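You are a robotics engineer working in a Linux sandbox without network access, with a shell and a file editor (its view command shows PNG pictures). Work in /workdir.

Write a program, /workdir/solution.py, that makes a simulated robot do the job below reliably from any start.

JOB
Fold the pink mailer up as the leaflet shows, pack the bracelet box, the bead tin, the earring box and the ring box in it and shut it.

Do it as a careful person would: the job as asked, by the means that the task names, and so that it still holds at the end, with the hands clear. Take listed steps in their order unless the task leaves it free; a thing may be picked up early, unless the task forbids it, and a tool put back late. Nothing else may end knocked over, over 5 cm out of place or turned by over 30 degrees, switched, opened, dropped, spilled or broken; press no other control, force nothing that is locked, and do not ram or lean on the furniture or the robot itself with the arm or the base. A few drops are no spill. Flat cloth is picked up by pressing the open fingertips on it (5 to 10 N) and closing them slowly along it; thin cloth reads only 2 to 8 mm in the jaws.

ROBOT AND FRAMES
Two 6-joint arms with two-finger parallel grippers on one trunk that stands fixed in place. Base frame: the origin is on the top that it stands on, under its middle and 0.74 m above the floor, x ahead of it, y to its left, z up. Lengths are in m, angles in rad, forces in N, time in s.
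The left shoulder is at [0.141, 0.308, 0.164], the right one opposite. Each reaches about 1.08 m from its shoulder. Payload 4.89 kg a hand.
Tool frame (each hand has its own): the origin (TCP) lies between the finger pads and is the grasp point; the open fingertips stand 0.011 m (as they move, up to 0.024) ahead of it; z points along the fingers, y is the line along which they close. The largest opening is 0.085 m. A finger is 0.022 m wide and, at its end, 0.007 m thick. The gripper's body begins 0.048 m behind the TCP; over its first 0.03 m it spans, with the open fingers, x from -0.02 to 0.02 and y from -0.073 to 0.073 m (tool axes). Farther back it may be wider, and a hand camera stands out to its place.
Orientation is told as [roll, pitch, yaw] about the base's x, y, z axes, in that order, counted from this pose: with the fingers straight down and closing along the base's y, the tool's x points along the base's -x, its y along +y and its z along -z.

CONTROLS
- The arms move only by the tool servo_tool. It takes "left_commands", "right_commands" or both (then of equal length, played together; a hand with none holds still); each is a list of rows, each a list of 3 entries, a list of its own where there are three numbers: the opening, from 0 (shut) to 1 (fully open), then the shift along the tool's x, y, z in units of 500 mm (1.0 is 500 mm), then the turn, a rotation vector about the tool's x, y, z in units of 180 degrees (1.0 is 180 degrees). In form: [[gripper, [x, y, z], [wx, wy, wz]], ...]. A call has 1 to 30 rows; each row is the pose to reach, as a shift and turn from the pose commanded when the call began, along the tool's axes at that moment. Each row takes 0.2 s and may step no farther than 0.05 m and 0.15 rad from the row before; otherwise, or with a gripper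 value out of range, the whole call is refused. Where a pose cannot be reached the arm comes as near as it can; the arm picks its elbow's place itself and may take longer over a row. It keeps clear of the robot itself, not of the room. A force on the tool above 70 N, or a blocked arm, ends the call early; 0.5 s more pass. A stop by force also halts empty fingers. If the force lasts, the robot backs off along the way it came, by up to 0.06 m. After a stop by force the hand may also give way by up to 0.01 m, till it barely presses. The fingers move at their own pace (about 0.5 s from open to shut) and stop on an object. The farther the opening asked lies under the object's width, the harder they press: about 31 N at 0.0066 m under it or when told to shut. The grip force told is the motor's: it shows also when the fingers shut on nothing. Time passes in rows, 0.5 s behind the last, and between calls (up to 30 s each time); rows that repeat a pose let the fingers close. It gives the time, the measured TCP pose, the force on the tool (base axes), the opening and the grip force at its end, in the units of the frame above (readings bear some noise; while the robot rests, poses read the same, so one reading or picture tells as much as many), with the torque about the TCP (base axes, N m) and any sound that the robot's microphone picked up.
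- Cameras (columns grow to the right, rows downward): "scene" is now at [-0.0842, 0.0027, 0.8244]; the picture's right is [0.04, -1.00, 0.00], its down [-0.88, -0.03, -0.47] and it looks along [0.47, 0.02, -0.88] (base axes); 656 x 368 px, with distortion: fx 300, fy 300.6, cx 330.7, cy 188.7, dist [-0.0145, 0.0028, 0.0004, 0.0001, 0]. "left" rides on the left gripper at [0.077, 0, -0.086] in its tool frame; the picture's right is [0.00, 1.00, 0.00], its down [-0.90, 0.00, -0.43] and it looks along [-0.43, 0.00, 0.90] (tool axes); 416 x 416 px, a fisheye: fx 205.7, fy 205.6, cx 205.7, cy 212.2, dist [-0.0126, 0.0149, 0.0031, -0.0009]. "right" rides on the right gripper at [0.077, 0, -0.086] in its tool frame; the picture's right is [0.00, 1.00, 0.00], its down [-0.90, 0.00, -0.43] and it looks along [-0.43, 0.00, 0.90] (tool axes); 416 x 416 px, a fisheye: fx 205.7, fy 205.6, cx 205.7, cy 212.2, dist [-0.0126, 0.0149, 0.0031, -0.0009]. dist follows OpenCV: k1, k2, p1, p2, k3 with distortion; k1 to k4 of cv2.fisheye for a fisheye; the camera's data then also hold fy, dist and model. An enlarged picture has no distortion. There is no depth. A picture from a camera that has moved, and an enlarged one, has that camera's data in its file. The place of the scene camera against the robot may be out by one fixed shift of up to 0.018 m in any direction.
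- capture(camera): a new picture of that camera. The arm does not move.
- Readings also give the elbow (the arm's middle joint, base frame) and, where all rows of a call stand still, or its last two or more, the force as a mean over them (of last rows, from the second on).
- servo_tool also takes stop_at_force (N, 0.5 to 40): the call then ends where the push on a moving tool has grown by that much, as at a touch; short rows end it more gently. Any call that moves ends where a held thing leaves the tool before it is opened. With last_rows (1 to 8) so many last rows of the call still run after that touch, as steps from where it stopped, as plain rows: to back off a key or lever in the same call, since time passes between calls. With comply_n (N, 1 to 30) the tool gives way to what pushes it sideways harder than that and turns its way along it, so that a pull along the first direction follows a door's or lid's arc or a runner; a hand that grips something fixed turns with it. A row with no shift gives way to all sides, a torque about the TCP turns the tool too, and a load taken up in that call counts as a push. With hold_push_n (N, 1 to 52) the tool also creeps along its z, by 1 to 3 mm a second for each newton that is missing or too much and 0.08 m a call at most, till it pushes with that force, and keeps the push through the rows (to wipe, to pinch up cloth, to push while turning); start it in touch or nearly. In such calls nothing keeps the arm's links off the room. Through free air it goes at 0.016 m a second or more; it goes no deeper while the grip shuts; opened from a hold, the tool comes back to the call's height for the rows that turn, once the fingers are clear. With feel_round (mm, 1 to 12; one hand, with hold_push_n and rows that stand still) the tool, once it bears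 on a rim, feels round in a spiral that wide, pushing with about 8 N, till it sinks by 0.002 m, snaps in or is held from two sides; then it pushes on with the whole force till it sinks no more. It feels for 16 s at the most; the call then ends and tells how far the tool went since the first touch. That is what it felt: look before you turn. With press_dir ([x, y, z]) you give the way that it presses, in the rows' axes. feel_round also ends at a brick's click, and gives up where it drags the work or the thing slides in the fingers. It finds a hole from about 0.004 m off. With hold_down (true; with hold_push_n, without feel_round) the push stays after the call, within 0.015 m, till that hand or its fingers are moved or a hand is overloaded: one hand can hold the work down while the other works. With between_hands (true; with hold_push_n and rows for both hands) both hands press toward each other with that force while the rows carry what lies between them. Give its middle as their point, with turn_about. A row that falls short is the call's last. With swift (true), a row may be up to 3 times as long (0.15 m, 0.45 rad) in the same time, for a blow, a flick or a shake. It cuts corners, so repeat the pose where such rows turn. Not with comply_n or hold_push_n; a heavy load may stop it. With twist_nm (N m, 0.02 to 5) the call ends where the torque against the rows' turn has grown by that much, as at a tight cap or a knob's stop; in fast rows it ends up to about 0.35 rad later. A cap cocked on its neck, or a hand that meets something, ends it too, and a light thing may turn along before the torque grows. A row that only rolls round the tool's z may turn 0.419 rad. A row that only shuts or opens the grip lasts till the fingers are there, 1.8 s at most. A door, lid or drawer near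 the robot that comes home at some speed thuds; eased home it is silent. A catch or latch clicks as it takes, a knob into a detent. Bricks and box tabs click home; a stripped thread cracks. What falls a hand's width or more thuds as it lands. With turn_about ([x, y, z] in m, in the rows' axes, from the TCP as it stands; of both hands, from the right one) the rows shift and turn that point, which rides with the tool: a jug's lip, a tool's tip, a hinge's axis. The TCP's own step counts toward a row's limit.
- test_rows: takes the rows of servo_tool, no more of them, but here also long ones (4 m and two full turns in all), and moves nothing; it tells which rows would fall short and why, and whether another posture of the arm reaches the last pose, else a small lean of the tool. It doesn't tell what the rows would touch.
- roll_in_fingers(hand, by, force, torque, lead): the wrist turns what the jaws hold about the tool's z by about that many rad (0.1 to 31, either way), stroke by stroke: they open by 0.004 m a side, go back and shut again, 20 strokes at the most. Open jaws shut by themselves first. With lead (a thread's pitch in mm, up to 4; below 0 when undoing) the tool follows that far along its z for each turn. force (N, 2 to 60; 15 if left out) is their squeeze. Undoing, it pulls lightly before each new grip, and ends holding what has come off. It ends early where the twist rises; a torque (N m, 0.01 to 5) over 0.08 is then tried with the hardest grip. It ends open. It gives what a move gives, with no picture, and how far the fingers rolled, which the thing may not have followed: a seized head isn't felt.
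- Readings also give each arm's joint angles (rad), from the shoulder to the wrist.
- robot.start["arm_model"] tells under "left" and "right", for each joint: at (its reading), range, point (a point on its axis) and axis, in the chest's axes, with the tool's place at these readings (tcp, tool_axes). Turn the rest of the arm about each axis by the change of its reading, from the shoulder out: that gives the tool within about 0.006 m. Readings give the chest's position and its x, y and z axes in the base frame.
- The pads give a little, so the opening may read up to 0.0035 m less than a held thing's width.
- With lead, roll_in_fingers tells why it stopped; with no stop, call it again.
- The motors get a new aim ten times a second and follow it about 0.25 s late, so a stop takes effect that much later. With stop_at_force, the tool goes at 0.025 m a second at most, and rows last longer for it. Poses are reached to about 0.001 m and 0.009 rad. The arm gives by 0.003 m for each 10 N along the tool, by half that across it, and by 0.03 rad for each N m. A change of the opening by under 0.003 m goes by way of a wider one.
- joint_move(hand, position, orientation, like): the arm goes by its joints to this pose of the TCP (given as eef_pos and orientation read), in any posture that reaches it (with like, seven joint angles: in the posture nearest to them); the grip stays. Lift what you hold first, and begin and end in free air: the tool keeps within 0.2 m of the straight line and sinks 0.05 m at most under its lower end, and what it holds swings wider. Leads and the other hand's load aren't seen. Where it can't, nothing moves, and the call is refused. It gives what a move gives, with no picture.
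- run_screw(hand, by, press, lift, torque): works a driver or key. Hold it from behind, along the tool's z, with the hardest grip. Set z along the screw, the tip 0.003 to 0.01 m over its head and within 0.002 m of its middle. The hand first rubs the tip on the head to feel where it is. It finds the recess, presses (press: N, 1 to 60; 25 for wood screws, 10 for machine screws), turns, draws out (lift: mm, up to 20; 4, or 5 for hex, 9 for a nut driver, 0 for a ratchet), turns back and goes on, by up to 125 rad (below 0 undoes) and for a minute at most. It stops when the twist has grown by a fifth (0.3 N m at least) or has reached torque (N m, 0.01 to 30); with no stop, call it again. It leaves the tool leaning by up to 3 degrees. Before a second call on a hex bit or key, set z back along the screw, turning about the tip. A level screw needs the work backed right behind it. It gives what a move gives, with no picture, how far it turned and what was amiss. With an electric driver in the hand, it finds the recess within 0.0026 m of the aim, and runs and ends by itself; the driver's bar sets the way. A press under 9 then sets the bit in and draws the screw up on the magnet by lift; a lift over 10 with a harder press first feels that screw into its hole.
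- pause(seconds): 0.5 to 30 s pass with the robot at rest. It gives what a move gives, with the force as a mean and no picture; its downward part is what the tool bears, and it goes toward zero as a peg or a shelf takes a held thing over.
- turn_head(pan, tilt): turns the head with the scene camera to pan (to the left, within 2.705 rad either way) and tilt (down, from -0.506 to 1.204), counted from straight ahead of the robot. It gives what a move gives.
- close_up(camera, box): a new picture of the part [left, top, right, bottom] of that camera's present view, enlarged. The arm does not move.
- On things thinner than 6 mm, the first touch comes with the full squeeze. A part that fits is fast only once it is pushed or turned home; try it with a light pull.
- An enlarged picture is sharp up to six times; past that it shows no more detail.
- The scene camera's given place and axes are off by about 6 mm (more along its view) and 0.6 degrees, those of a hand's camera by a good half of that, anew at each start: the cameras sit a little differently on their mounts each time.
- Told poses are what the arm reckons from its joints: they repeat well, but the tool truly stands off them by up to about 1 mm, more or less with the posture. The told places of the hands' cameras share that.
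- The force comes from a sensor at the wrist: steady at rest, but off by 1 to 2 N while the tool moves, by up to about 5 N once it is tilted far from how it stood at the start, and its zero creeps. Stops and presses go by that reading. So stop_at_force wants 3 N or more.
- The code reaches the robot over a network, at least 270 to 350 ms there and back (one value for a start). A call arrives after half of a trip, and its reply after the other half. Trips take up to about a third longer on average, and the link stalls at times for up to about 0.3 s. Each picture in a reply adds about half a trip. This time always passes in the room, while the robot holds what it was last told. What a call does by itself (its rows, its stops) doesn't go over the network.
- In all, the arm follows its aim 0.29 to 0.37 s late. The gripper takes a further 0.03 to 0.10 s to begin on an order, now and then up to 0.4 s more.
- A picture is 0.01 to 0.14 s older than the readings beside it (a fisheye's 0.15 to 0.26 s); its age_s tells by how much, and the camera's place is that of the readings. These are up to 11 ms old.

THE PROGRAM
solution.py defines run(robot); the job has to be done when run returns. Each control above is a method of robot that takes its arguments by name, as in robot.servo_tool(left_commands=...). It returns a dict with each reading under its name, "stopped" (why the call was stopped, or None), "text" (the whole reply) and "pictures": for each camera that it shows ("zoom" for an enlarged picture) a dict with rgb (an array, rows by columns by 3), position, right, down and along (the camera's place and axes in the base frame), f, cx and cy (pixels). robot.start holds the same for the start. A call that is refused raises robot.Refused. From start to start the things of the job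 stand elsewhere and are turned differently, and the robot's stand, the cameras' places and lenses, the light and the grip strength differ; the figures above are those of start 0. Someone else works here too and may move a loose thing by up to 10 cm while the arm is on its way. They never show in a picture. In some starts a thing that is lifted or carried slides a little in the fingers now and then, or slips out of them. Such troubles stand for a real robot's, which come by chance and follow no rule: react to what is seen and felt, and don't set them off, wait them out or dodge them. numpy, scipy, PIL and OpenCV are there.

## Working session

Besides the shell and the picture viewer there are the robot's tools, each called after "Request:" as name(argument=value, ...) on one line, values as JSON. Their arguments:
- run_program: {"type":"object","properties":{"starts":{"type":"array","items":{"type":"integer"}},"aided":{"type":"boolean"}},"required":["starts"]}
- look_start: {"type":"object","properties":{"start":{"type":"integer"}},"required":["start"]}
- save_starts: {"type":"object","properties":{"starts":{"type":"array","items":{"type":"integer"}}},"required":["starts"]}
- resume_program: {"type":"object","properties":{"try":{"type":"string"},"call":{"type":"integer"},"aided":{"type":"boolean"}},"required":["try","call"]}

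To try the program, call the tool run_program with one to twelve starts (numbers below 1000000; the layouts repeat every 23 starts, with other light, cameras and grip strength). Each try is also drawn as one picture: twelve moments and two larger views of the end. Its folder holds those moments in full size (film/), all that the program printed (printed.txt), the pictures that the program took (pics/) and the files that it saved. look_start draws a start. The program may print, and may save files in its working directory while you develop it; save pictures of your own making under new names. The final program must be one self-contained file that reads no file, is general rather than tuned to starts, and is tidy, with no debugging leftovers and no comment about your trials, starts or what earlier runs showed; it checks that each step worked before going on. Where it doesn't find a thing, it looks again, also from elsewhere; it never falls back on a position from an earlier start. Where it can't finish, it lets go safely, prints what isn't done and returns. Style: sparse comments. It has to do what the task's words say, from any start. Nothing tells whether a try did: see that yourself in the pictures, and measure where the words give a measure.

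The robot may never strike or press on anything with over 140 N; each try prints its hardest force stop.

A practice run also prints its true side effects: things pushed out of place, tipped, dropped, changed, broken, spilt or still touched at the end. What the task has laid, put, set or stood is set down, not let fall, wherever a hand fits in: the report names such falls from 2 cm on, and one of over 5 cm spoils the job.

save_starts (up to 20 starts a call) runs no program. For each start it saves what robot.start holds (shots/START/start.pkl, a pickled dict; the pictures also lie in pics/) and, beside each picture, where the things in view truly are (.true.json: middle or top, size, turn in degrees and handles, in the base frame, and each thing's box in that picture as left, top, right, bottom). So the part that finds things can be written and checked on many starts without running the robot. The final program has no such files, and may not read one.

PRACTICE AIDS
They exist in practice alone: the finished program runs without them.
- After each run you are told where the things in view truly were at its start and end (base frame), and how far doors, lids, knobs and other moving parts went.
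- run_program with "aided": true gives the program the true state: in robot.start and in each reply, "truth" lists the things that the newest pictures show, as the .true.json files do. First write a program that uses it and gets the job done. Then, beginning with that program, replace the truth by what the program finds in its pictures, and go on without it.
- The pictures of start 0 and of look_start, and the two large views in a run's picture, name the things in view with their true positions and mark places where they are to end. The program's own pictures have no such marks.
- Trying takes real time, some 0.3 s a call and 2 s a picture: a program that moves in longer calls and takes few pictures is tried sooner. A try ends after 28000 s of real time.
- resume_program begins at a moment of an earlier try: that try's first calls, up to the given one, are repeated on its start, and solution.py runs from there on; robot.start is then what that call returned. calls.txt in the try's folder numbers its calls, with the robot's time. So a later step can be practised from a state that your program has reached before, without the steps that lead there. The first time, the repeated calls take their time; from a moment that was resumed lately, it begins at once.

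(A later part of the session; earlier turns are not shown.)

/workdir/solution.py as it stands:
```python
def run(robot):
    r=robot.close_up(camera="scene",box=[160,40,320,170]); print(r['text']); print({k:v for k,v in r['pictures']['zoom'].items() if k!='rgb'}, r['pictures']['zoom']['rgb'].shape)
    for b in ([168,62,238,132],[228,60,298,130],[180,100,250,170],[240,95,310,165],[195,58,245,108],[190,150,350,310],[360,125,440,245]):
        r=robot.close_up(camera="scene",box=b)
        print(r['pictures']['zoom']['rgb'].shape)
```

View /workdir/m1.png

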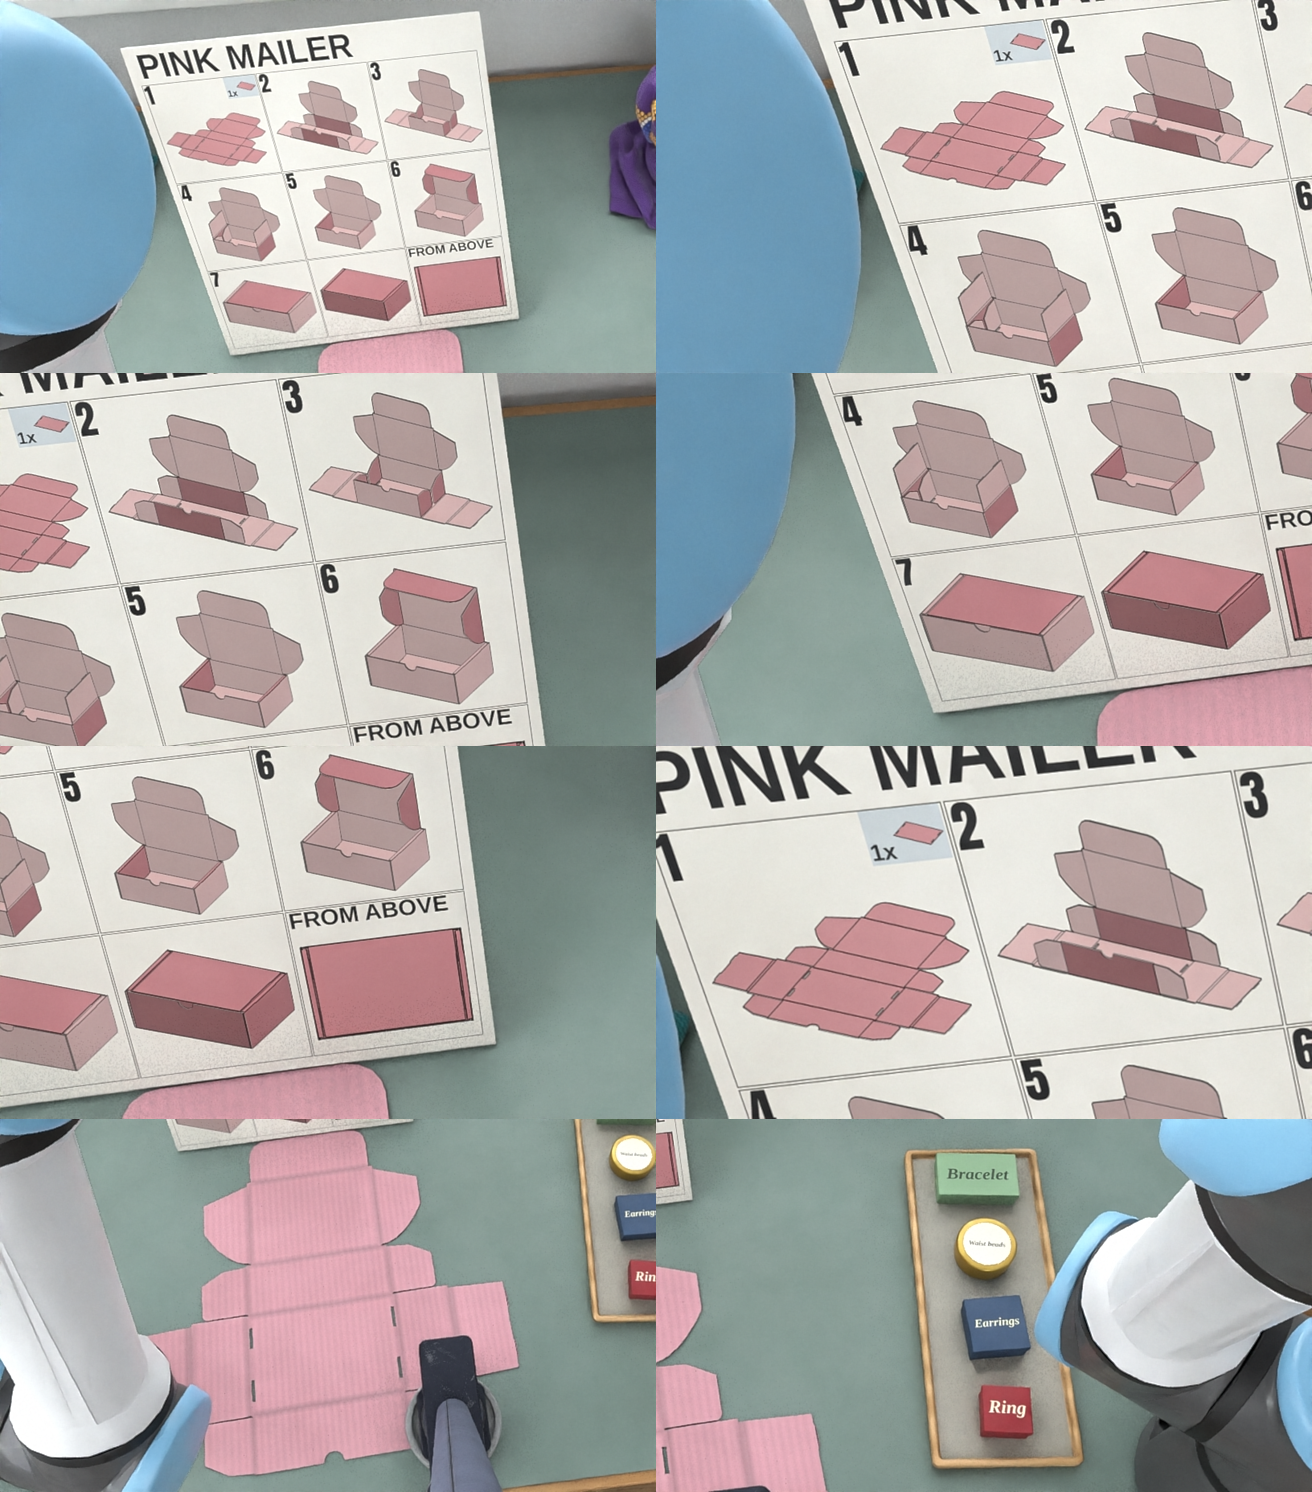

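View /workdir/runs/003_start6/film.png

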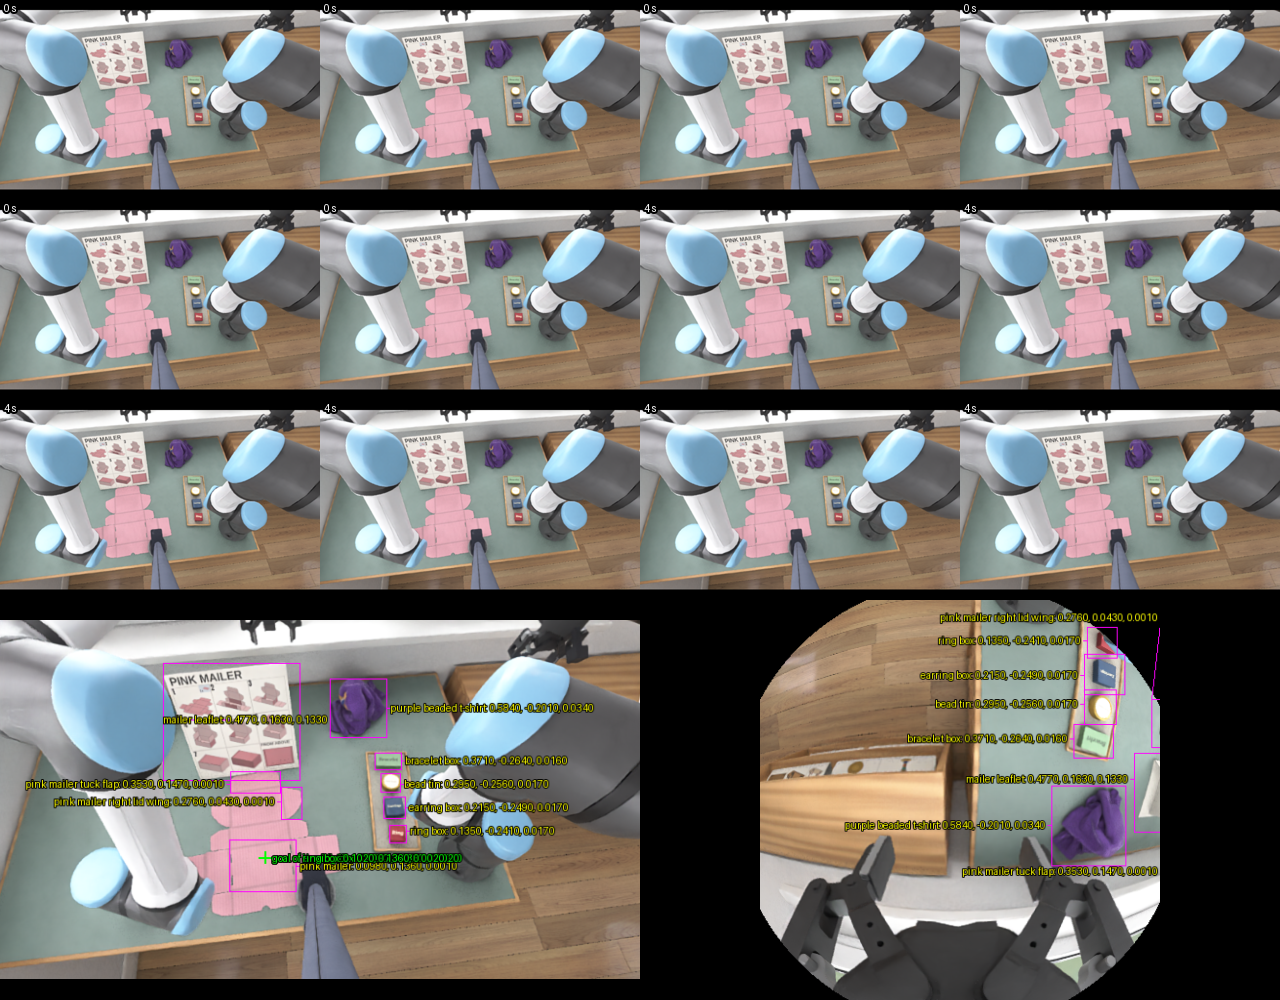

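Request:
look_start(start=2)

```text
clock: 0.0
left_eef_pos: [0.4508, 0.4284, 0.2912]
left_orientation: [0.0, 0.0, 0.0]
left_wrist_force: [0.0, 0.0, 0.0]
left_ft_torque: [0.0, 0.0, 0.0]
left_grip_width: 0.0852
left_grasp_force: 0.1
left_joint angles: [-0.372, -0.293, 0.0, 1.96, 1.667, 1.571, -0.372]
left_elbow: [-0.0517, 0.3692, 0.571]
right_eef_pos: [0.4753, 0.0069, 0.2654]
right_orientation: [0.0, -0.002, -0.002]
right_wrist_force: [0.0, 0.0, 0.0]
right_ft_torque: [0.0, 0.0, 0.0]
right_grip_width: 0.0852
right_grasp_force: 0.0
right_joint angles: [0.572, 0.225, 0.0, 1.529, 1.754, 1.571, 0.574]
right_elbow: [0.136, -0.3629, 0.5778]
chest position: [0.0001, -0.0001, 0.1639]
chest axes: [[1.0, -0.0002, 0.0], [0.0002, 1.0, 0.0], [0.0, 0.0, 1.0]]
head pan, tilt: [0.101, 1.162]
pictures: runs/004_start2/pics/000_scene.png, runs/004_start2/pics/000_right.png, runs/004_start2/pics/000_left.png
```

```bash
cd /workdir; python3 -c "
import json,pickle,numpy as np,collections
P=collections.defaultdict(list)
for i in range(23):
    T={}
    for c in ['scene','left','right']:
        for t in json.load(open(f'shots/{i}/pics/000_{c}.true.json'))['things']: T[t['name']]=t
    m=T['pink mailer']; a=np.radians(m['yaw']); R=np.array([[np.cos(a),-np.sin(a),0],[np.sin(a),np.cos(a),0],[0,0,1]]); c=np.array(m['centre']); c[2]=0
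    for n,t in T.items():
        if n.startswith('pink mailer '):
            f=lambda p: R.T@(np.array(p)-c)*1000
            if 'pivot' in t:
                P[n].append(np.r_[f(t['centre']),f(t['pivot']),R.T@t['axis'],t['shut_open'],f(t['handles'][0]) if 'handles' in t else [0,0,0]])
            else: P[n].append(f(t['top']))
    if 'order tray' in T: print(i,T['order tray'])
    if 'mailer leaflet' in T: print(i,T['mailer leaflet'])
np.set_printoptions(precision=1,suppress=True,linewidth=200)
for n,v in sorted(P.items()): print(n.ljust(32),len(v),np.mean(v,0))
"
```

```text
1 {'name': 'order tray', 'centre': [0.25, -0.19, 0.006], 'size': [0.13, 0.32, 0.012], 'yaw': 98.0, 'tilt': 0, 'foot_top_z': [0.0, 0.012], 'box': [262, -20, 388, 114]}
1 {'name': 'mailer leaflet', 'centre': [0.494, 0.173, 0.133], 'size': [0.3, 0.193, 0.265], 'yaw': -79.0, 'tilt': 0, 'foot_top_z': [0.0, 0.265], 'box': [365, 94, 442, 206]}
2 {'name': 'order tray', 'centre': [0.248, 0.273, 0.006], 'size': [0.13, 0.32, 0.012], 'yaw': -18.0, 'tilt': 0, 'foot_top_z': [0.0, 0.012], 'box': [249, -9, 417, 139]}
3 {'name': 'order tray', 'centre': [0.241, -0.266, 0.006], 'size': [0.13, 0.32, 0.012], 'yaw': -163.0, 'tilt': 0, 'foot_top_z': [0.0, 0.012], 'box': [344, 116, 403, 190]}
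3 {'name': 'mailer leaflet', 'centre': [0.496, 0.154, 0.133], 'size': [0.3, 0.193, 0.265], 'yaw': -90.0, 'tilt': 0, 'foot_top_z': [0.0, 0.265], 'box': [401, 206, 442, 269]}
5 {'name': 'mailer leaflet', 'centre': [0.49, 0.128, 0.133], 'size': [0.3, 0.193, 0.265], 'yaw': -101.0, 'tilt': 0, 'foot_top_z': [0.0, 0.265], 'box': [395, 140, 442, 231]}
6 {'name': 'mailer leaflet', 'centre': [0.477, 0.163, 0.133], 'size': [0.3, 0.193, 0.265], 'yaw': -88.0, 'tilt': 0, 'foot_top_z': [0.0, 0.265], 'box': [389, 159, 441, 241]}
7 {'name': 'mailer leaflet', 'centre': [0.459, 0.148, 0.133], 'size': [0.3, 0.193, 0.265], 'yaw': -91.0, 'tilt': 0, 'foot_top_z': [0.0, 0.265], 'box': [356, 70, 440, 174]}
8 {'name': 'order tray', 'centre': [0.227, 0.244, 0.007], 'size': [0.13, 0.32, 0.012], 'yaw': -16.0, 'tilt': 0, 'foot_top_z': [0.0, 0.014], 'box': [238, -23, 419, 128]}
9 {'name': 'order tray', 'centre': [0.283, -0.327, 0.006], 'size': [0.13, 0.32, 0.012], 'yaw': 43.0, 'tilt': 0, 'foot_top_z': [0.0, 0.012], 'box': [324, 81, 425, 222]}
9 {'name': 'mailer leaflet', 'centre': [0.482, 0.166, 0.133], 'size': [0.3, 0.193, 0.265], 'yaw': -99.0, 'tilt': 0, 'foot_top_z': [0.0, 0.265], 'box': [415, 197, 442, 256]}
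10 {'name': 'mailer leaflet', 'centre': [0.454, 0.167, 0.133], 'size': [0.3, 0.193, 0.265], 'yaw': -84.0, 'tilt': 0, 'foot_top_z': [0.0, 0.265], 'box': [390, 80, 440, 174]}
11 {'name': 'mailer leaflet', 'centre': [0.477, 0.128, 0.133], 'size': [0.3, 0.193, 0.265], 'yaw': -89.0, 'tilt': 0, 'foot_top_z': [0.0, 0.265], 'box': [338, 80, 441, 183]}
13 {'name': 'order tray', 'centre': [0.208, -0.276, 0.006], 'size': [0.13, 0.32, 0.012], 'yaw': -93.0, 'tilt': 0, 'foot_top_z': [0.0, 0.012], 'box': [288, 1, 402, 174]}
13 {'name': 'mailer leaflet', 'centre': [0.479, 0.149, 0.133], 'size': [0.3, 0.193, 0.265], 'yaw': -99.0, 'tilt': 0, 'foot_top_z': [0.0, 0.265], 'box': [394, 168, 441, 252]}
14 {'name': 'order tray', 'centre': [0.123, 0.276, 0.006], 'size': [0.13, 0.32, 0.012], 'yaw': -94.0, 'tilt': 0, 'foot_top_z': [0.0, 0.012], 'box': [252, -21, 400, 142]}
15 {'name': 'order tray', 'centre': [0.242, -0.235, 0.006], 'size': [0.13, 0.32, 0.012], 'yaw': -110.0, 'tilt': 0, 'foot_top_z': [0.0, 0.012], 'box': [260, -20, 431, 168]}
15 {'name': 'mailer leaflet', 'centre': [0.476, 0.17, 0.133], 'size': [0.3, 0.193, 0.265], 'yaw': -92.0, 'tilt': 0, 'foot_top_z': [0.0, 0.265], 'box': [388, 140, 442, 225]}
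16 {'name': 'order tray', 'centre': [0.265, 0.274, 0.006], 'size': [0.13, 0.32, 0.012], 'yaw': -9.0, 'tilt': 0, 'foot_top_z': [0.0, 0.012], 'box': [265, -6, 412, 108]}
17 {'name': 'mailer leaflet', 'centre': [0.478, 0.119, 0.133], 'size': [0.3, 0.193, 0.265], 'yaw': -107.0, 'tilt': 0, 'foot_top_z': [0.0, 0.265], 'box': [389, 112, 442, 221]}
18 {'name': 'mailer leaflet', 'centre': [0.47, 0.181, 0.133], 'size': [0.3, 0.193, 0.265], 'yaw': -78.0, 'tilt': 0, 'foot_top_z': [0.0, 0.265], 'box': [380, 104, 442, 203]}
20 {'name': 'order tray', 'centre': [0.233, -0.281, 0.006], 'size': [0.13, 0.32, 0.012], 'yaw': -1.0, 'tilt': 0, 'foot_top_z': [0.0, 0.012], 'box': [349, 99, 430, 177]}
20 {'name': 'mailer leaflet', 'centre': [0.48, 0.179, 0.133], 'size': [0.3, 0.193, 0.265], 'yaw': -94.0, 'tilt': 0, 'foot_top_z': [0.0, 0.265], 'box': [418, 199, 442, 255]}
21 {'name': 'order tray', 'centre': [0.271, -0.301, 0.006], 'size': [0.13, 0.32, 0.012], 'yaw': 85.0, 'tilt': 0, 'foot_top_z': [0.0, 0.012], 'box': [332, 83, 404, 223]}
21 {'name': 'mailer leaflet', 'centre': [0.456, 0.127, 0.133], 'size': [0.3, 0.193, 0.265], 'yaw': -99.0, 'tilt': 0, 'foot_top_z': [0.0, 0.265], 'box': [403, 192, 442, 259]}
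pink mailer back wall            7 [-0.2 87.2  1.  -0.2 56.2  1.   1.   0.   0.  90.   0.   0.   0.   0. ]
pink mailer front wall           9 [  0.2 -86.4   1.   -0.2 -55.9   1.   -1.    0.    0.   90.    0.    0.    0.    0. ]
pink mailer inside               23 [0. 4. 2.]
pink mailer left front ear       7 [-108.1  -85.2    1.   -83.6  -87.3    1.     0.     1.     0.    90.     0.  -127.4  -81.1    1. ]
pink mailer left lid wing        3 [-102.   173.4    1.   -78.7  171.6    1.    -0.     1.     0.    90.     0.  -124.7  184.8    1. ]
pink mailer left outer wall      2 [-117.1   -0.5    1.   -86.     0.     1.    -0.     1.     0.    90.     0.     0.     0.     0. ]
pink mailer left wall top        1 [-151.2   -0.1    1.  -148.2    0.8    1.     0.     1.     0.    90.     0.     0.     0.     0. ]
pink mailer lid                  8 [ -0.3 172.8   1.   -0.  118.    1.    1.    0.    0.   90.    0.    0.    0.    0. ]
pink mailer right back ear       11 [108.2  85.4   1.   83.3  87.6   1.    0.   -1.    0.   90.    0.  127.3  81.5   1. ]
pink mailer right front ear      8 [108.2 -85.4   1.   83.3 -87.6   1.   -0.   -1.    0.   90.    0.  127.4 -81.6   1. ]
pink mailer right inner wall     9 [183.1  -0.2   1.  152.7  -0.    1.   -0.   -1.    0.   90.    0.  205.9  -0.1   1. ]
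pink mailer right lid wing       14 [101.2 173.8   1.   77.8 172.    1.   -0.   -1.    0.   90.    0.  123.8 185.1   1. ]
pink mailer right outer wall     8 [116.9  -0.1   1.   85.8   0.1   1.   -0.   -1.    0.   90.    0.    0.    0.    0. ]
pink mailer right wall top       9 [150.4  -0.2   1.  147.7   0.1   1.   -0.   -1.    0.   90.    0.    0.    0.    0. ]
pink mailer tuck flap            14 [  0.4 255.5   1.    0.3 227.6   1.    1.   -0.    0.   90.    0.    0.4 275.7   1. ]
```

```bash
mkdir -p /workdir/dev; cd /workdir; cat > dev/cam.py <<'E'
import numpy as np, cv2, json, pickle
from PIL import Image
def load(path):
    d=json.load(open(path.replace('.png','.json'))); d={k:(np.array(v) if isinstance(v,list) else v) for k,v in d.items()}
    d['rgb']=np.array(Image.open(path).convert('RGB')); return d
def project(p,P):
    P=np.asarray(P,float); d=P-p['position']
    x=d@p['right']; y=d@p['down']; z=d@p['along']
    fy=p.get('fy',p['f']); k=p.get('dist')
    if p.get('model')=='fisheye':
        r=np.hypot(x,y)+1e-12; t=np.arctan2(r,z); t2=t*t
        s=t*(1+t2*(k[0]+t2*(k[1]+t2*(k[2]+t2*k[3]))))/r
        u,v=x*s,y*s
    else:
        z=np.where(z>1e-3,z,1e-3); u,v=x/z,y/z
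        if k is not None:
            r2=u*u+v*v; s=1+k[0]*r2+k[1]*r2*r2+k[4]*r2**3
            u,v=u*s+2*k[2]*u*v+k[3]*(r2+2*u*u), v*s+k[2]*(r2+2*v*v)+2*k[3]*u*v
    return np.stack([u*p['f']+p['cx'],v*fy+p['cy']],-1)
def topview(p,x0,x1,y0,y1,res=0.002,z=0.0,grid=0.1):
    xs=np.arange(x1,x0,-res); ys=np.arange(y1,y0,-res)
    X,Y=np.meshgrid(xs,ys,indexing='ij'); uv=project(p,np.stack([X,Y,np.full_like(X,z)],-1)).astype(np.float32)
    im=cv2.remap(p['rgb'],uv[...,0],uv[...,1],cv2.INTER_LINEAR)
    if grid:
        for gx in np.arange(np.ceil(x0/grid)*grid,x1,grid):
            for gy in np.arange(np.ceil(y0/grid)*grid,y1,grid):
                o=abs(gx)+abs(gy)<1e-6
                cv2.circle(im,(int(round((y1-gy)/res)),int(round((x1-gx)/res))),4 if o else 1,(255,0,0) if o else (255,255,0),-1)
    return im
def montage(ims,n,path):
    h=max(i.shape[0] for i in ims); w=max(i.shape[1] for i in ims)
    W=np.zeros((h*((len(ims)+n-1)//n),w*n,3),np.uint8)
    for i,m in enumerate(ims): W[h*(i//n):h*(i//n)+m.shape[0],w*(i%n):w*(i%n)+m.shape[1]]=m
    Image.fromarray(W).save(path)
E
python3 -c "
import sys; sys.path.insert(0,'dev')
from cam import *
ims=[topview(load(f'shots/{i}/pics/000_scene.png'),-0.35,0.75,-0.7,0.7,0.0025) for i in [3,6,7,18,1,0,14,4,12]]
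montage(ims,3,'m1.png')
"
```

```text
(no output)
```

View /workdir/m1.png

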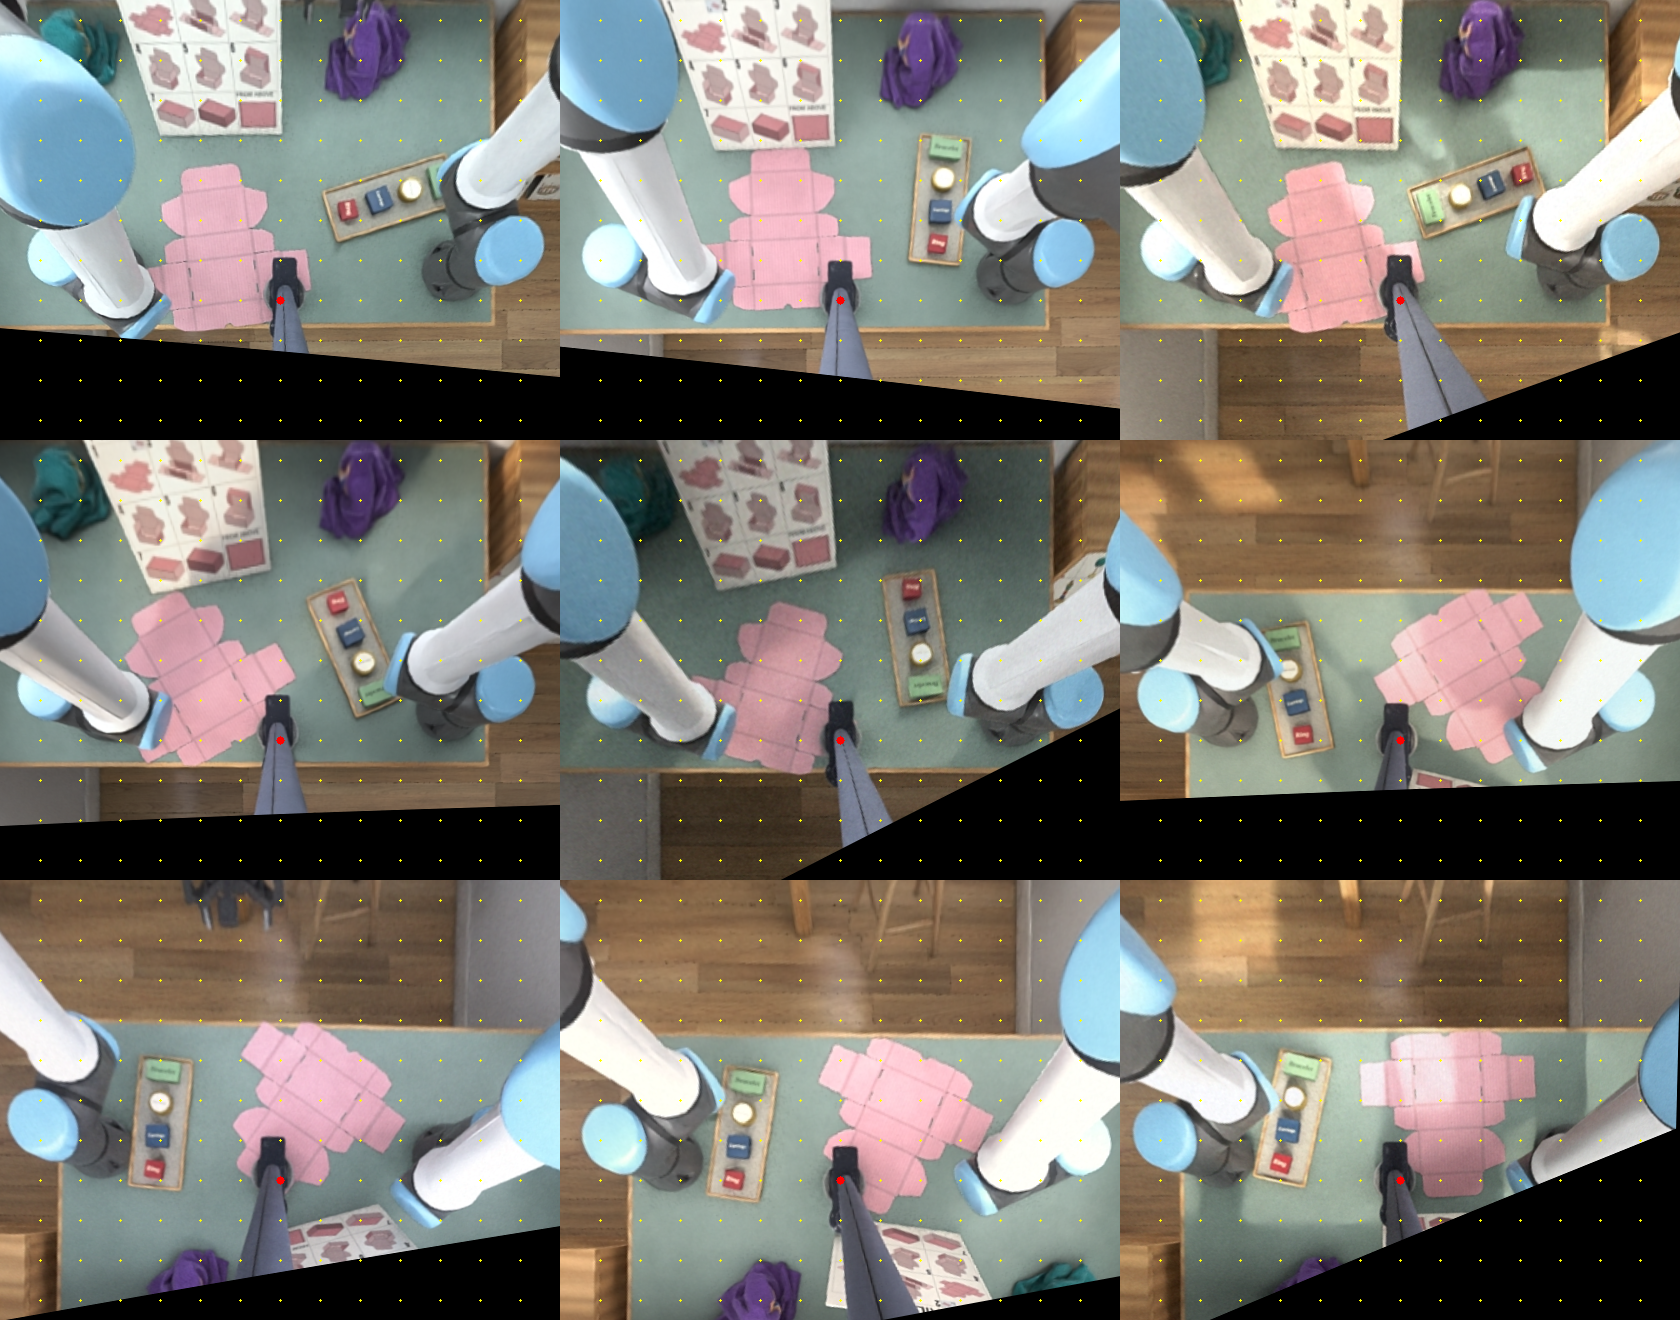

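```bash
cd /workdir; cat > dev/base0.py <<'E'
import numpy as np, cv2, time
from scipy.spatial.transform import Rotation as Rot
R0=np.diag([-1.,1,-1])
def rot(axis,a): 
    axis=np.asarray(axis,float); return Rot.from_rotvec(axis/np.linalg.norm(axis)*a).as_matrix()
def frame(z,x):
    z=np.asarray(z,float); z=z/np.linalg.norm(z); x=np.asarray(x,float); x=x-z*(x@z); x/=np.linalg.norm(x)
    return np.column_stack([x,np.cross(z,x),z])
class Bot:
    def __init__(s,robot):
        s.r=robot; s.last=robot.start; s.cmd={}; s.grip={}
        for h in ('left','right'):
            s.cmd[h]=s.pose(h); s.grip[h]=min(1,s.last[h+'_grip_width']/0.085)
            if s.grip[h]<0.05: s.grip[h]=0.
    def pose(s,h):
        return np.array(s.last[h+'_eef_pos']), Rot.from_euler('xyz',s.last[h+'_orientation']).as_matrix()@R0
    def path(s,h,wps,step=0.04,turn=0.13):
        p,R=s.cmd[h]; g=s.grip[h]; out=[]
        for w in wps:
            q=p if w[0] is None else np.asarray(w[0],float); Q=R if len(w)<2 or w[1] is None else w[1]; g2=g if len(w)<3 or w[2] is None else w[2]
            rv=Rot.from_matrix(R.T@Q).as_rotvec()
            n=max(1,int(np.ceil(max(np.linalg.norm(q-p)/step,np.linalg.norm(rv)/turn)-1e-6)))
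            for i in range(1,n+1): out.append((p+(q-p)*i/n,R@Rot.from_rotvec(rv*i/n).as_matrix(),g2))
            p,R,g=q,Q,g2
        return out
    def rows(s,h,P):
        p,R=s.cmd[h]
        return [[float(g),(R.T@(q-p)/0.5).tolist(),(Rot.from_matrix(R.T@Q).as_rotvec()/np.pi).tolist()] for q,Q,g in P]
    def go(s,left=None,right=None,step=0.04,turn=0.13,**kw):
        P={h:s.path(h,w,step,turn) for h,w in (('left',left),('right',right)) if w}
        n=max(len(v) for v in P.values())
        for h in P: P[h]+= [P[h][-1]]*(n-len(P[h]))
        for i in range(0,n,30):
            r=s.r.servo_tool(**{h+'_commands':s.rows(h,P[h][i:i+30]) for h in P},**kw); s.last=r
            for h in P:
                q,Q,g=P[h][i:i+30][-1]; s.grip[h]=g
                s.cmd[h]=(q,Q)
                m=s.pose(h)
                if r['stopped'] or 'hold_push_n' in kw or np.linalg.norm(m[0]-q)>0.012: s.cmd[h]=m
            if r['stopped']: print('stopped:',r['stopped']); break
        return r
    def test(s,h,wps):
        return s.r.test_rows(**{h+'_commands':s.rows(h,[(np.asarray(w[0],float),w[1],s.grip[h]) for w in wps])})
E
cat > dev/e.py <<'E'
def run(robot):
    b=Bot(robot)
    t=time.time()
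    r=b.go(left=[([0.40,0.25,0.2],frame([-1,-0.4,-0.9],[0,0,1]))],right=[([0.45,-0.2,0.25],frame([0,0,-1],[1,0,0.]),0)])
    print(r['text']); print(r.keys(), r['pictures'].keys(), time.time()-t)
    for c in ('left','right','scene'):
        r=robot.capture(camera=c); print(r['text'], r.keys(),time.time()-t)
    print(r['truth'])
    r=b.test('right',[([0.2,-0.15,0.05],R0),([0.1,-0.1,0.05],R0),([0.05,-0.05,0.05],R0),([0.05,-0.15,0.05],R0),([0.1,-0.25,0.05],R0)]); print(r)
E
cat dev/base0.py dev/e.py > solution.py
```

```text
(no output)
```

Request:
run_program(starts=[12], aided=true)

```text
start 12: the program ran to its end; ended at 7 s after 5 calls; force stops 0; side effects: none; picture: runs/005_start12/film.png
truly, at the start (base frame, m): pink mailer middle [0.247, -0.132, 0.001], turned 93.0 degrees; bracelet box middle [0.273, 0.222, 0.016], turned -104.0 degrees; pink mailer inside top [0.243, -0.133, 0.002], turned 93.0 degrees; bead tin middle [0.198, 0.238, 0.017], turned -107.0 degrees; earring box middle [0.12, 0.255, 0.017], turned -98.0 degrees; ring box middle [0.042, 0.273, 0.017], turned -106.0 degrees; pink mailer right front ear middle [0.327, -0.02, 0.001], turned to -0.0 degrees (shut 90.0, open 0.0); pink mailer front wall middle [0.334, -0.128, 0.001], turned to 0.0 degrees (shut 90.0, open 0.0); pink mailer right outer wall middle [0.242, -0.016, 0.001], turned to -0.0 degrees (shut 90.0, open 0.0); pink mailer right wall top middle [0.24, 0.018, 0.001], turned to 0.0 degrees (shut 90.0, open 0.0); pink mailer left front ear middle [0.338, -0.236, 0.001], turned to -0.0 degrees (shut 90.0, open 0.0); pink mailer right inner wall middle [0.239, 0.051, 0.001], turned to 0.0 degrees (shut 90.0, open 0.0); pink mailer left outer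 wall middle [0.253, -0.249, 0.001], turned to -0.0 degrees (shut 90.0, open 0.0); pink mailer right back ear middle [0.157, -0.028, 0.001], turned to 0.0 degrees (shut 90.0, open 0.0); pink mailer back wall middle [0.16, -0.137, 0.001], turned to -0.0 degrees (shut 90.0, open 0.0); pink mailer left wall top middle [0.255, -0.283, 0.001], turned to 0.0 degrees (shut 90.0, open 0.0)
truly, at the end (base frame, m): pink mailer middle [0.247, -0.132, 0.001], turned 93.0 degrees; bracelet box middle [0.273, 0.222, 0.016], turned -104.0 degrees; pink mailer inside top [0.243, -0.133, 0.002], turned 93.0 degrees; bead tin middle [0.198, 0.238, 0.017], turned -107.0 degrees; earring box middle [0.12, 0.255, 0.017], turned -98.0 degrees; ring box middle [0.042, 0.273, 0.017], turned -106.0 degrees; pink mailer left front ear middle [0.338, -0.236, 0.001], turned to -0.0 degrees (shut 90.0, open 0.0); pink mailer front wall middle [0.334, -0.128, 0.001], turned to 0.0 degrees (shut 90.0, open 0.0); order tray middle [0.154, 0.248, 0.006], turned -102.0 degrees; pink mailer right inner wall middle [0.239, 0.051, 0.001], turned to 0.0 degrees (shut 90.0, open 0.0); pink mailer right front ear middle [0.327, -0.02, 0.001], turned to -0.0 degrees (shut 90.0, open 0.0); pink mailer left outer wall middle [0.253, -0.249, 0.001], turned to -0.0 degrees (shut 90.0, open 0.0); pink mailer left wall top middle [0.255, -0.283, 0.001], turned to 0.0 degrees (shut 90.0, open 0.0); pink mailer right wall top middle [0.24, 0.018, 0.001], turned to 0.0 degrees (shut 90.0, open 0.0); pink mailer left inner wall middle [0.256, -0.315, 0.001], turned to 0.0 degrees (shut 90.0, open 0.0); pink mailer right outer wall middle [0.242, -0.016, 0.001], turned to -0.0 degrees (shut 90.0, open 0.0)
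truly, parts that move: pink mailer right front ear turns from 90 (shut) to 0 (open) degrees: -0 at the start, -0 to -0 on the way, -0 at the end; pink mailer front wall turns from 90 (shut) to 0 (open) degrees: 0 at the start, 0 to 0 on the way, 0 at the end; pink mailer right outer wall turns from 90 (shut) to 0 (open) degrees: -0 at the start, -0 to -0 on the way, -0 at the end; pink mailer right wall top turns from 90 (shut) to 0 (open) degrees: 0 at the start, 0 to 0 on the way, 0 at the end; pink mailer left front ear turns from 90 (shut) to 0 (open) degrees: -0 at the start, -0 to -0 on the way, -0 at the end; pink mailer right inner wall turns from 90 (shut) to 0 (open) degrees: 0 at the start, 0 to 0 on the way, 0 at the end; pink mailer left outer wall turns from 90 (shut) to 0 (open) degrees: -0 at the start, -0 to -0 on the way, -0 at the end; pink mailer right back ear turns from 90 (shut) to 0 (open) degrees: 0 at the start, 0 to 0 on the way, 0 at the end
: [0.243, -0.133, 0.002], 'size': [0.132, 0.086], 'yaw': 93.0}, {'name': 'bead tin', 'centre': [0.198, 0.238, 0.017], 'size': [0.056, 0.056, 0.022], 'yaw': -107.0, 'tilt': 0, 'foot_top_z': [0.006, 0.028]}, {'name': 'earring box', 'centre': [0.12, 0.255, 0.017], 'size': [0.052, 0.052, 0.022], 'yaw': -98.0, 'tilt': 0, 'foot_top_z': [0.006, 0.028]}, {'name': 'ring box', 'centre': [0.042, 0.273, 0.017], 'size': [0.042, 0.042, 0.021], 'yaw': -106.0, 'tilt': 0, 'foot_top_z': [0.006, 0.027]}, {'name': 'pink mailer left front ear', 'centre': [0.338, -0.236, 0.001], 'handles': [[0.335, -0.256, 0.001]], 'moves': 'turns', 'axis': [-1.0, -0.05, 0.0], 'pivot': [0.339, -0.212, 0.001], 'now': -0.0, 'shut_open': [90.0, 0.0]}, {'name': 'pink mailer front wall', 'centre': [0.334, -0.128, 0.001], 'moves': 'turns', 'axis': [0.05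, -1.0, 0.0], 'pivot': [0.303, -0.13, 0.001], 'now': 0.0, 'shut_open': [90.0, 0.0]}, {'name': 'order tray', 'centre': [0.154, 0.248, 0.006], 'size': [0.13, 0.32, 0.012], 'yaw': -102.0, 'tilt': 0, 'foot_top_z': [0.0, 0.012]}, {'name': 'pink mailer right inner wall', 'centre': [0.239, 0.051, 0.001], 'handles': [[0.238, 0.073, 0.001]], 'moves': 'turns', 'axis': [1.0, 0.05, 0.0], 'pivot': [0.24, 0.02, 0.001], 'now': 0.0, 'shut_open': [90.0, 0.0]}, {'name': 'pink mailer right front ear', 'centre': [0.327, -0.02, 0.001], 'handles': [[0.323, -0.001, 0.001]], 'moves': 'turns', 'axis': [1.0, 0.05, 0.0], 'pivot': [0.331, -0.045, 0.001], 'now': -0.0, 'shut_open': [90.0, 0.0]}, {'name': 'pink mailer left outer wall', 'centre': [0.253, -0.249, 0.001], 'moves': 'turns', 'axis': [-1.0, -0.05, 0.0], 'pivot': [0.251, -0.218, 0.001], 'now': -0.0, 'shut_open': [90.0, 0.0]}, {'name': 'pink mailer left wall top', 'centre': [0.255, -0.283, 0.001], 'moves': 'turns', 'axis': [-1.0, -0.05, 0.0], 'pivot': [0.254, -0.28, 0.001], 'now': 0.0, 'shut_open': [90.0, 0.0]}, {'name': 'pink mailer right wall top', 'centre': [0.24, 0.018, 0.001], 'moves': 'turns', 'axis': [1.0, 0.05, 0.0], 'pivot': [0.24, 0.015, 0.001], 'now': 0.0, 'shut_open': [90.0, 0.0]}, {'name': 'pink mailer left inner wall', 'centre': [0.256, -0.315, 0.001], 'handles': [[0.257, -0.338, 0.001]], 'moves': 'turns', 'axis': [-1.0, -0.05, 0.0], 'pivot': [0.255, -0.285, 0.001], 'now': 0.0, 'shut_open': [90.0, 0.0]}, {'name': 'pink mailer right outer wall', 'centre': [0.242, -0.016, 0.001], 'moves': 'turns', 'axis': [1.0, 0.05, 0.0], 'pivot': [0.243, -0.047, 0.001], 'now': -0.0, 'shut_open': [90.0, 0.0]}], 'pictures': {}}
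```

```bash
cd /workdir; cut -c1-700 runs/005_start12/printed.txt; ls runs/005_start12/pics; python3 -c "
import sys,glob; sys.path.insert(0,'dev')
from cam import *
fs=sorted(glob.glob('runs/005_start12/pics/*.png'))[-3:]
montage([cv2.resize(load(f)['rgb'],None,fx=1.5,fy=1.5) for f in fs[:2]],2,'m1.png')
"
```

```text
clock: 5.5
left_eef_pos: [0.3994, 0.2503, 0.1998]
left_orientation: [0.004, 0.873, 0.382]
left_wrist_force: [1.2, -0.5, 0.4]
left_ft_torque: [0.11, 0.03, -0.13]
left_grip_width: 0.0853
left_grasp_force: 0.1
left_joint angles: [-0.065, 0.182, 0.0, 1.787, 1.121, 1.332, 0.208]
left_elbow: [0.1371, 0.4179, 0.582]
right_eef_pos: [0.4529, -0.1845, 0.2537]
right_orientation: [-0.002, 0.004, -2.822]
right_wrist_force: [0.3, 0.6, -0.2]
right_ft_torque: [-0.09, 0.02, -0.01]
right_grip_width: 0.0
right_grasp_force: 23.7
right_joint angles: [0.243, -0.103, 0.0, 1.909, 1.81, 1.569, 3.065]
right_elbow: [0.0161, -0.424, 0.587]
right hand out of reach, approached as far as the arm can: row 23 (row 23: joint 6 at its end (1 is at the shoulder); short by 0.002 m and 0.07 rad)
left joints allow a turn about the tool's z of: [3.142, -2.793]
right joints allow a turn about the tool's z of: [0.0, -6.109]
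chest position: [0.0001, 0.0, 0.164]
chest axes: [[1.0, 0.0, 0.0], [0.0, 1.0, 0.0], [0.0, 0.0, 1.0]]
head pan, tilt: [0.391, 1.129]
dict_keys(['stopped', 'text', 'clock', 'left_eef_pos', 'left_orientation', 'left_wrist_force', 'left_ft_torque', 'left_grip_width', 'left_grasp_force', 'left_joint angles', 'left_elbow', 'right_eef_pos', 'right_orientation', 'right_wrist_force', 'right_ft_torque', 'right_grip_width', 'right_grasp_force', 'right_joint angles', 'right_elbow', 'right hand out of reach, approached as far as the arm can', "left joints allow a turn about the tool's z of", "right joints allow a turn about the tool's z of", 'chest position', 'chest axes', 'head pan, tilt', 'truth', 'pictures']) dict_keys([]) 5.341009140014648
taken dict_keys(['stopped', 'text', 'taken', 'truth', 'pictures']) 11.49157190322876
taken dict_keys(['stopped', 'text', 'taken', 'truth', 'pictures']) 16.373037338256836
taken dict_keys(['stopped', 'text', 'taken', 'truth', 'pictures']) 20.711031913757324
[{'name': 'pink mailer', 'centre': [0.247, -0.132, 0.001], 'size': [0.171, 0.112, 0.002], 'yaw': 93.0, 'tilt': 0, 'foot_top_z': [0.0, 0.002]}, {'name': 'bracelet box', 'centre': [0.273, 0.222, 0.016], 'size': [0.077, 0.047, 0.02], 'yaw': -104.0, 'tilt': 0, 'foot_top_z': [0.006, 0.026]}, {'name': 'pink mailer inside', 'top': [0.243, -0.133, 0.002], 'size': [0.132, 0.086], 'yaw': 93.0}, {'name': 'bead tin', 'centre': [0.198, 0.238, 0.017], 'size': [0.056, 0.056, 0.022], 'yaw': -107.0, 'tilt': 0, 'foot_top_z': [0.006, 0.028]}, {'name': 'earring box', 'centre': [0.12, 0.255, 0.017], 'size': [0.052, 0.052, 0.022], 'yaw': -98.0, 'tilt': 0, 'foot_top_z': [0.006, 0.028]}, {'name': 'ring box', 'centr
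{'stopped': None, 'text': "right hand would fall short: row 5 (row 5: the arm would meet the robot's body; short by 0.065 m and 0.0 rad; no clear posture reaches the last pose from here; it does with the tool turned by [-0.262, 0.0, 0.0] rad about the base axes)", 'right hand would fall short': "row 5 (row 5: the arm would meet the robot's body; short by 0.065 m and 0.0 rad; no clear posture reaches the last pose from here; it does with the tool turned by [-0.262, 0.0, 0.0] rad about the base axes)", 'truth': [{'name': 'pink mailer', 'centre': [0.247, -0.132, 0.001], 'size': [0.171, 0.112, 0.002], 'yaw': 93.0, 'tilt': 0, 'foot_top_z': [0.0, 0.002]}, {'name': 'bracelet box', 'centre': [0.273,
000_left.json
000_left.png
000_right.json
000_right.png
000_scene.json
000_scene.png
003_left.json
003_left.png
004_right.json
004_right.png
005_scene.json
005_scene.png
```

View /workdir/m1.png

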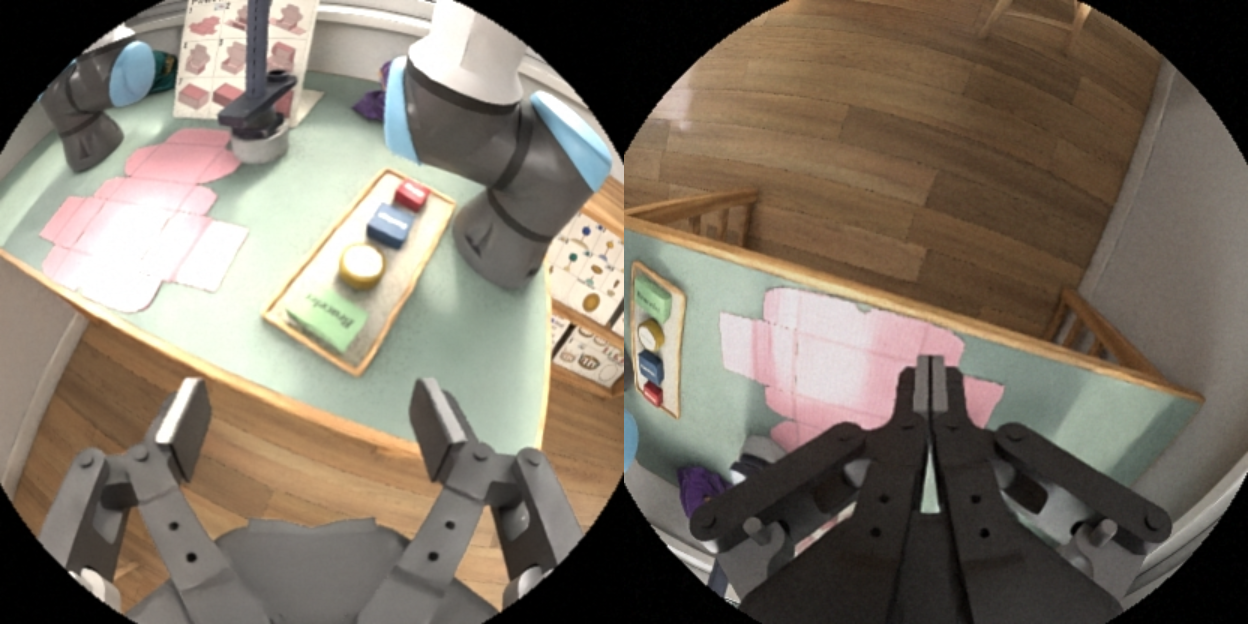

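```bash
cd /workdir; python3 -c "import mujoco" ; python3 -c "import matplotlib"; python3 -c "import numba"; which gcc g++ cc clang; cat > dev/e.py <<'E'
LOG=open('log.txt','w')
def log(*a): print(*a,file=LOG,flush=True)
def run(robot):
    b=Bot(robot)
    for h,ps in (('right',[[0.2,-0.15,0.05],[0.1,-0.05,0.05],[0.05,0,0.05],[0,0,0.05],[0,0,0.2],[-0.05,0,0.2],[-0.05,0,0.45]]),):
        r=b.test(h,[(p,R0) for p in ps]); log(r['text'])
    for y in (-0.1,-0.14,-0.18,-0.22):
        r=b.test('right',[([0.3,y,0.05],R0)]+[([x,y,0.05],R0) for x in np.arange(0.2,-0.1,-0.03)]); log(y,r['text'])
    # left camera looks along -y at the right gripper
    Rl=frame([0,-0.9,-0.43],[0,0,1]); Rl=frame([0,-0.9,0.43],[0,0,1])
    Rl=frame([0,-1,-0.3],[0,0,1])
    b.go(left=[([0.48,0.22,0.25],Rl)],right=[([0.48,-0.03,0.16],R0,0)])
    t=time.time()
    robot.close_up(camera='left',box=[110,60,310,280]); log(time.time()-t)
    b.go(right=[(None,rot([0,0,1],np.pi/2)@R0,0)]); log(time.time()-t)
    robot.close_up(camera='left',box=[110,60,310,280]); log(time.time()-t)
    log(b.last['text'])
    b.go(right=[(None,None,1)]*3); log(time.time()-t)
    robot.close_up(camera='left',box=[110,60,310,280]); log(time.time()-t)
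    b.go(right=[(None,None,0.4)]*3); log(time.time()-t)
    robot.close_up(camera='left',box=[110,60,310,280]); log(time.time()-t)
    log(b.last['text'])
E
cat dev/base0.py dev/e.py > solution.py
```

```text
Traceback (most recent call last):
  File "<string>", line 1, in <module>
    import matplotlib
ModuleNotFoundError: No module named 'matplotlib'
Traceback (most recent call last):
  File "<string>", line 1, in <module>
    import numba
ModuleNotFoundError: No module named 'numba'
which: no gcc in (/usr/local/sbin:/usr/local/bin:/usr/sbin:/usr/bin:/sbin:/bin)
which: no g++ in (/usr/local/sbin:/usr/local/bin:/usr/sbin:/usr/bin:/sbin:/bin)
which: no cc in (/usr/local/sbin:/usr/local/bin:/usr/sbin:/usr/bin:/sbin:/bin)
which: no clang in (/usr/local/sbin:/usr/local/bin:/usr/sbin:/usr/bin:/sbin:/bin)
```

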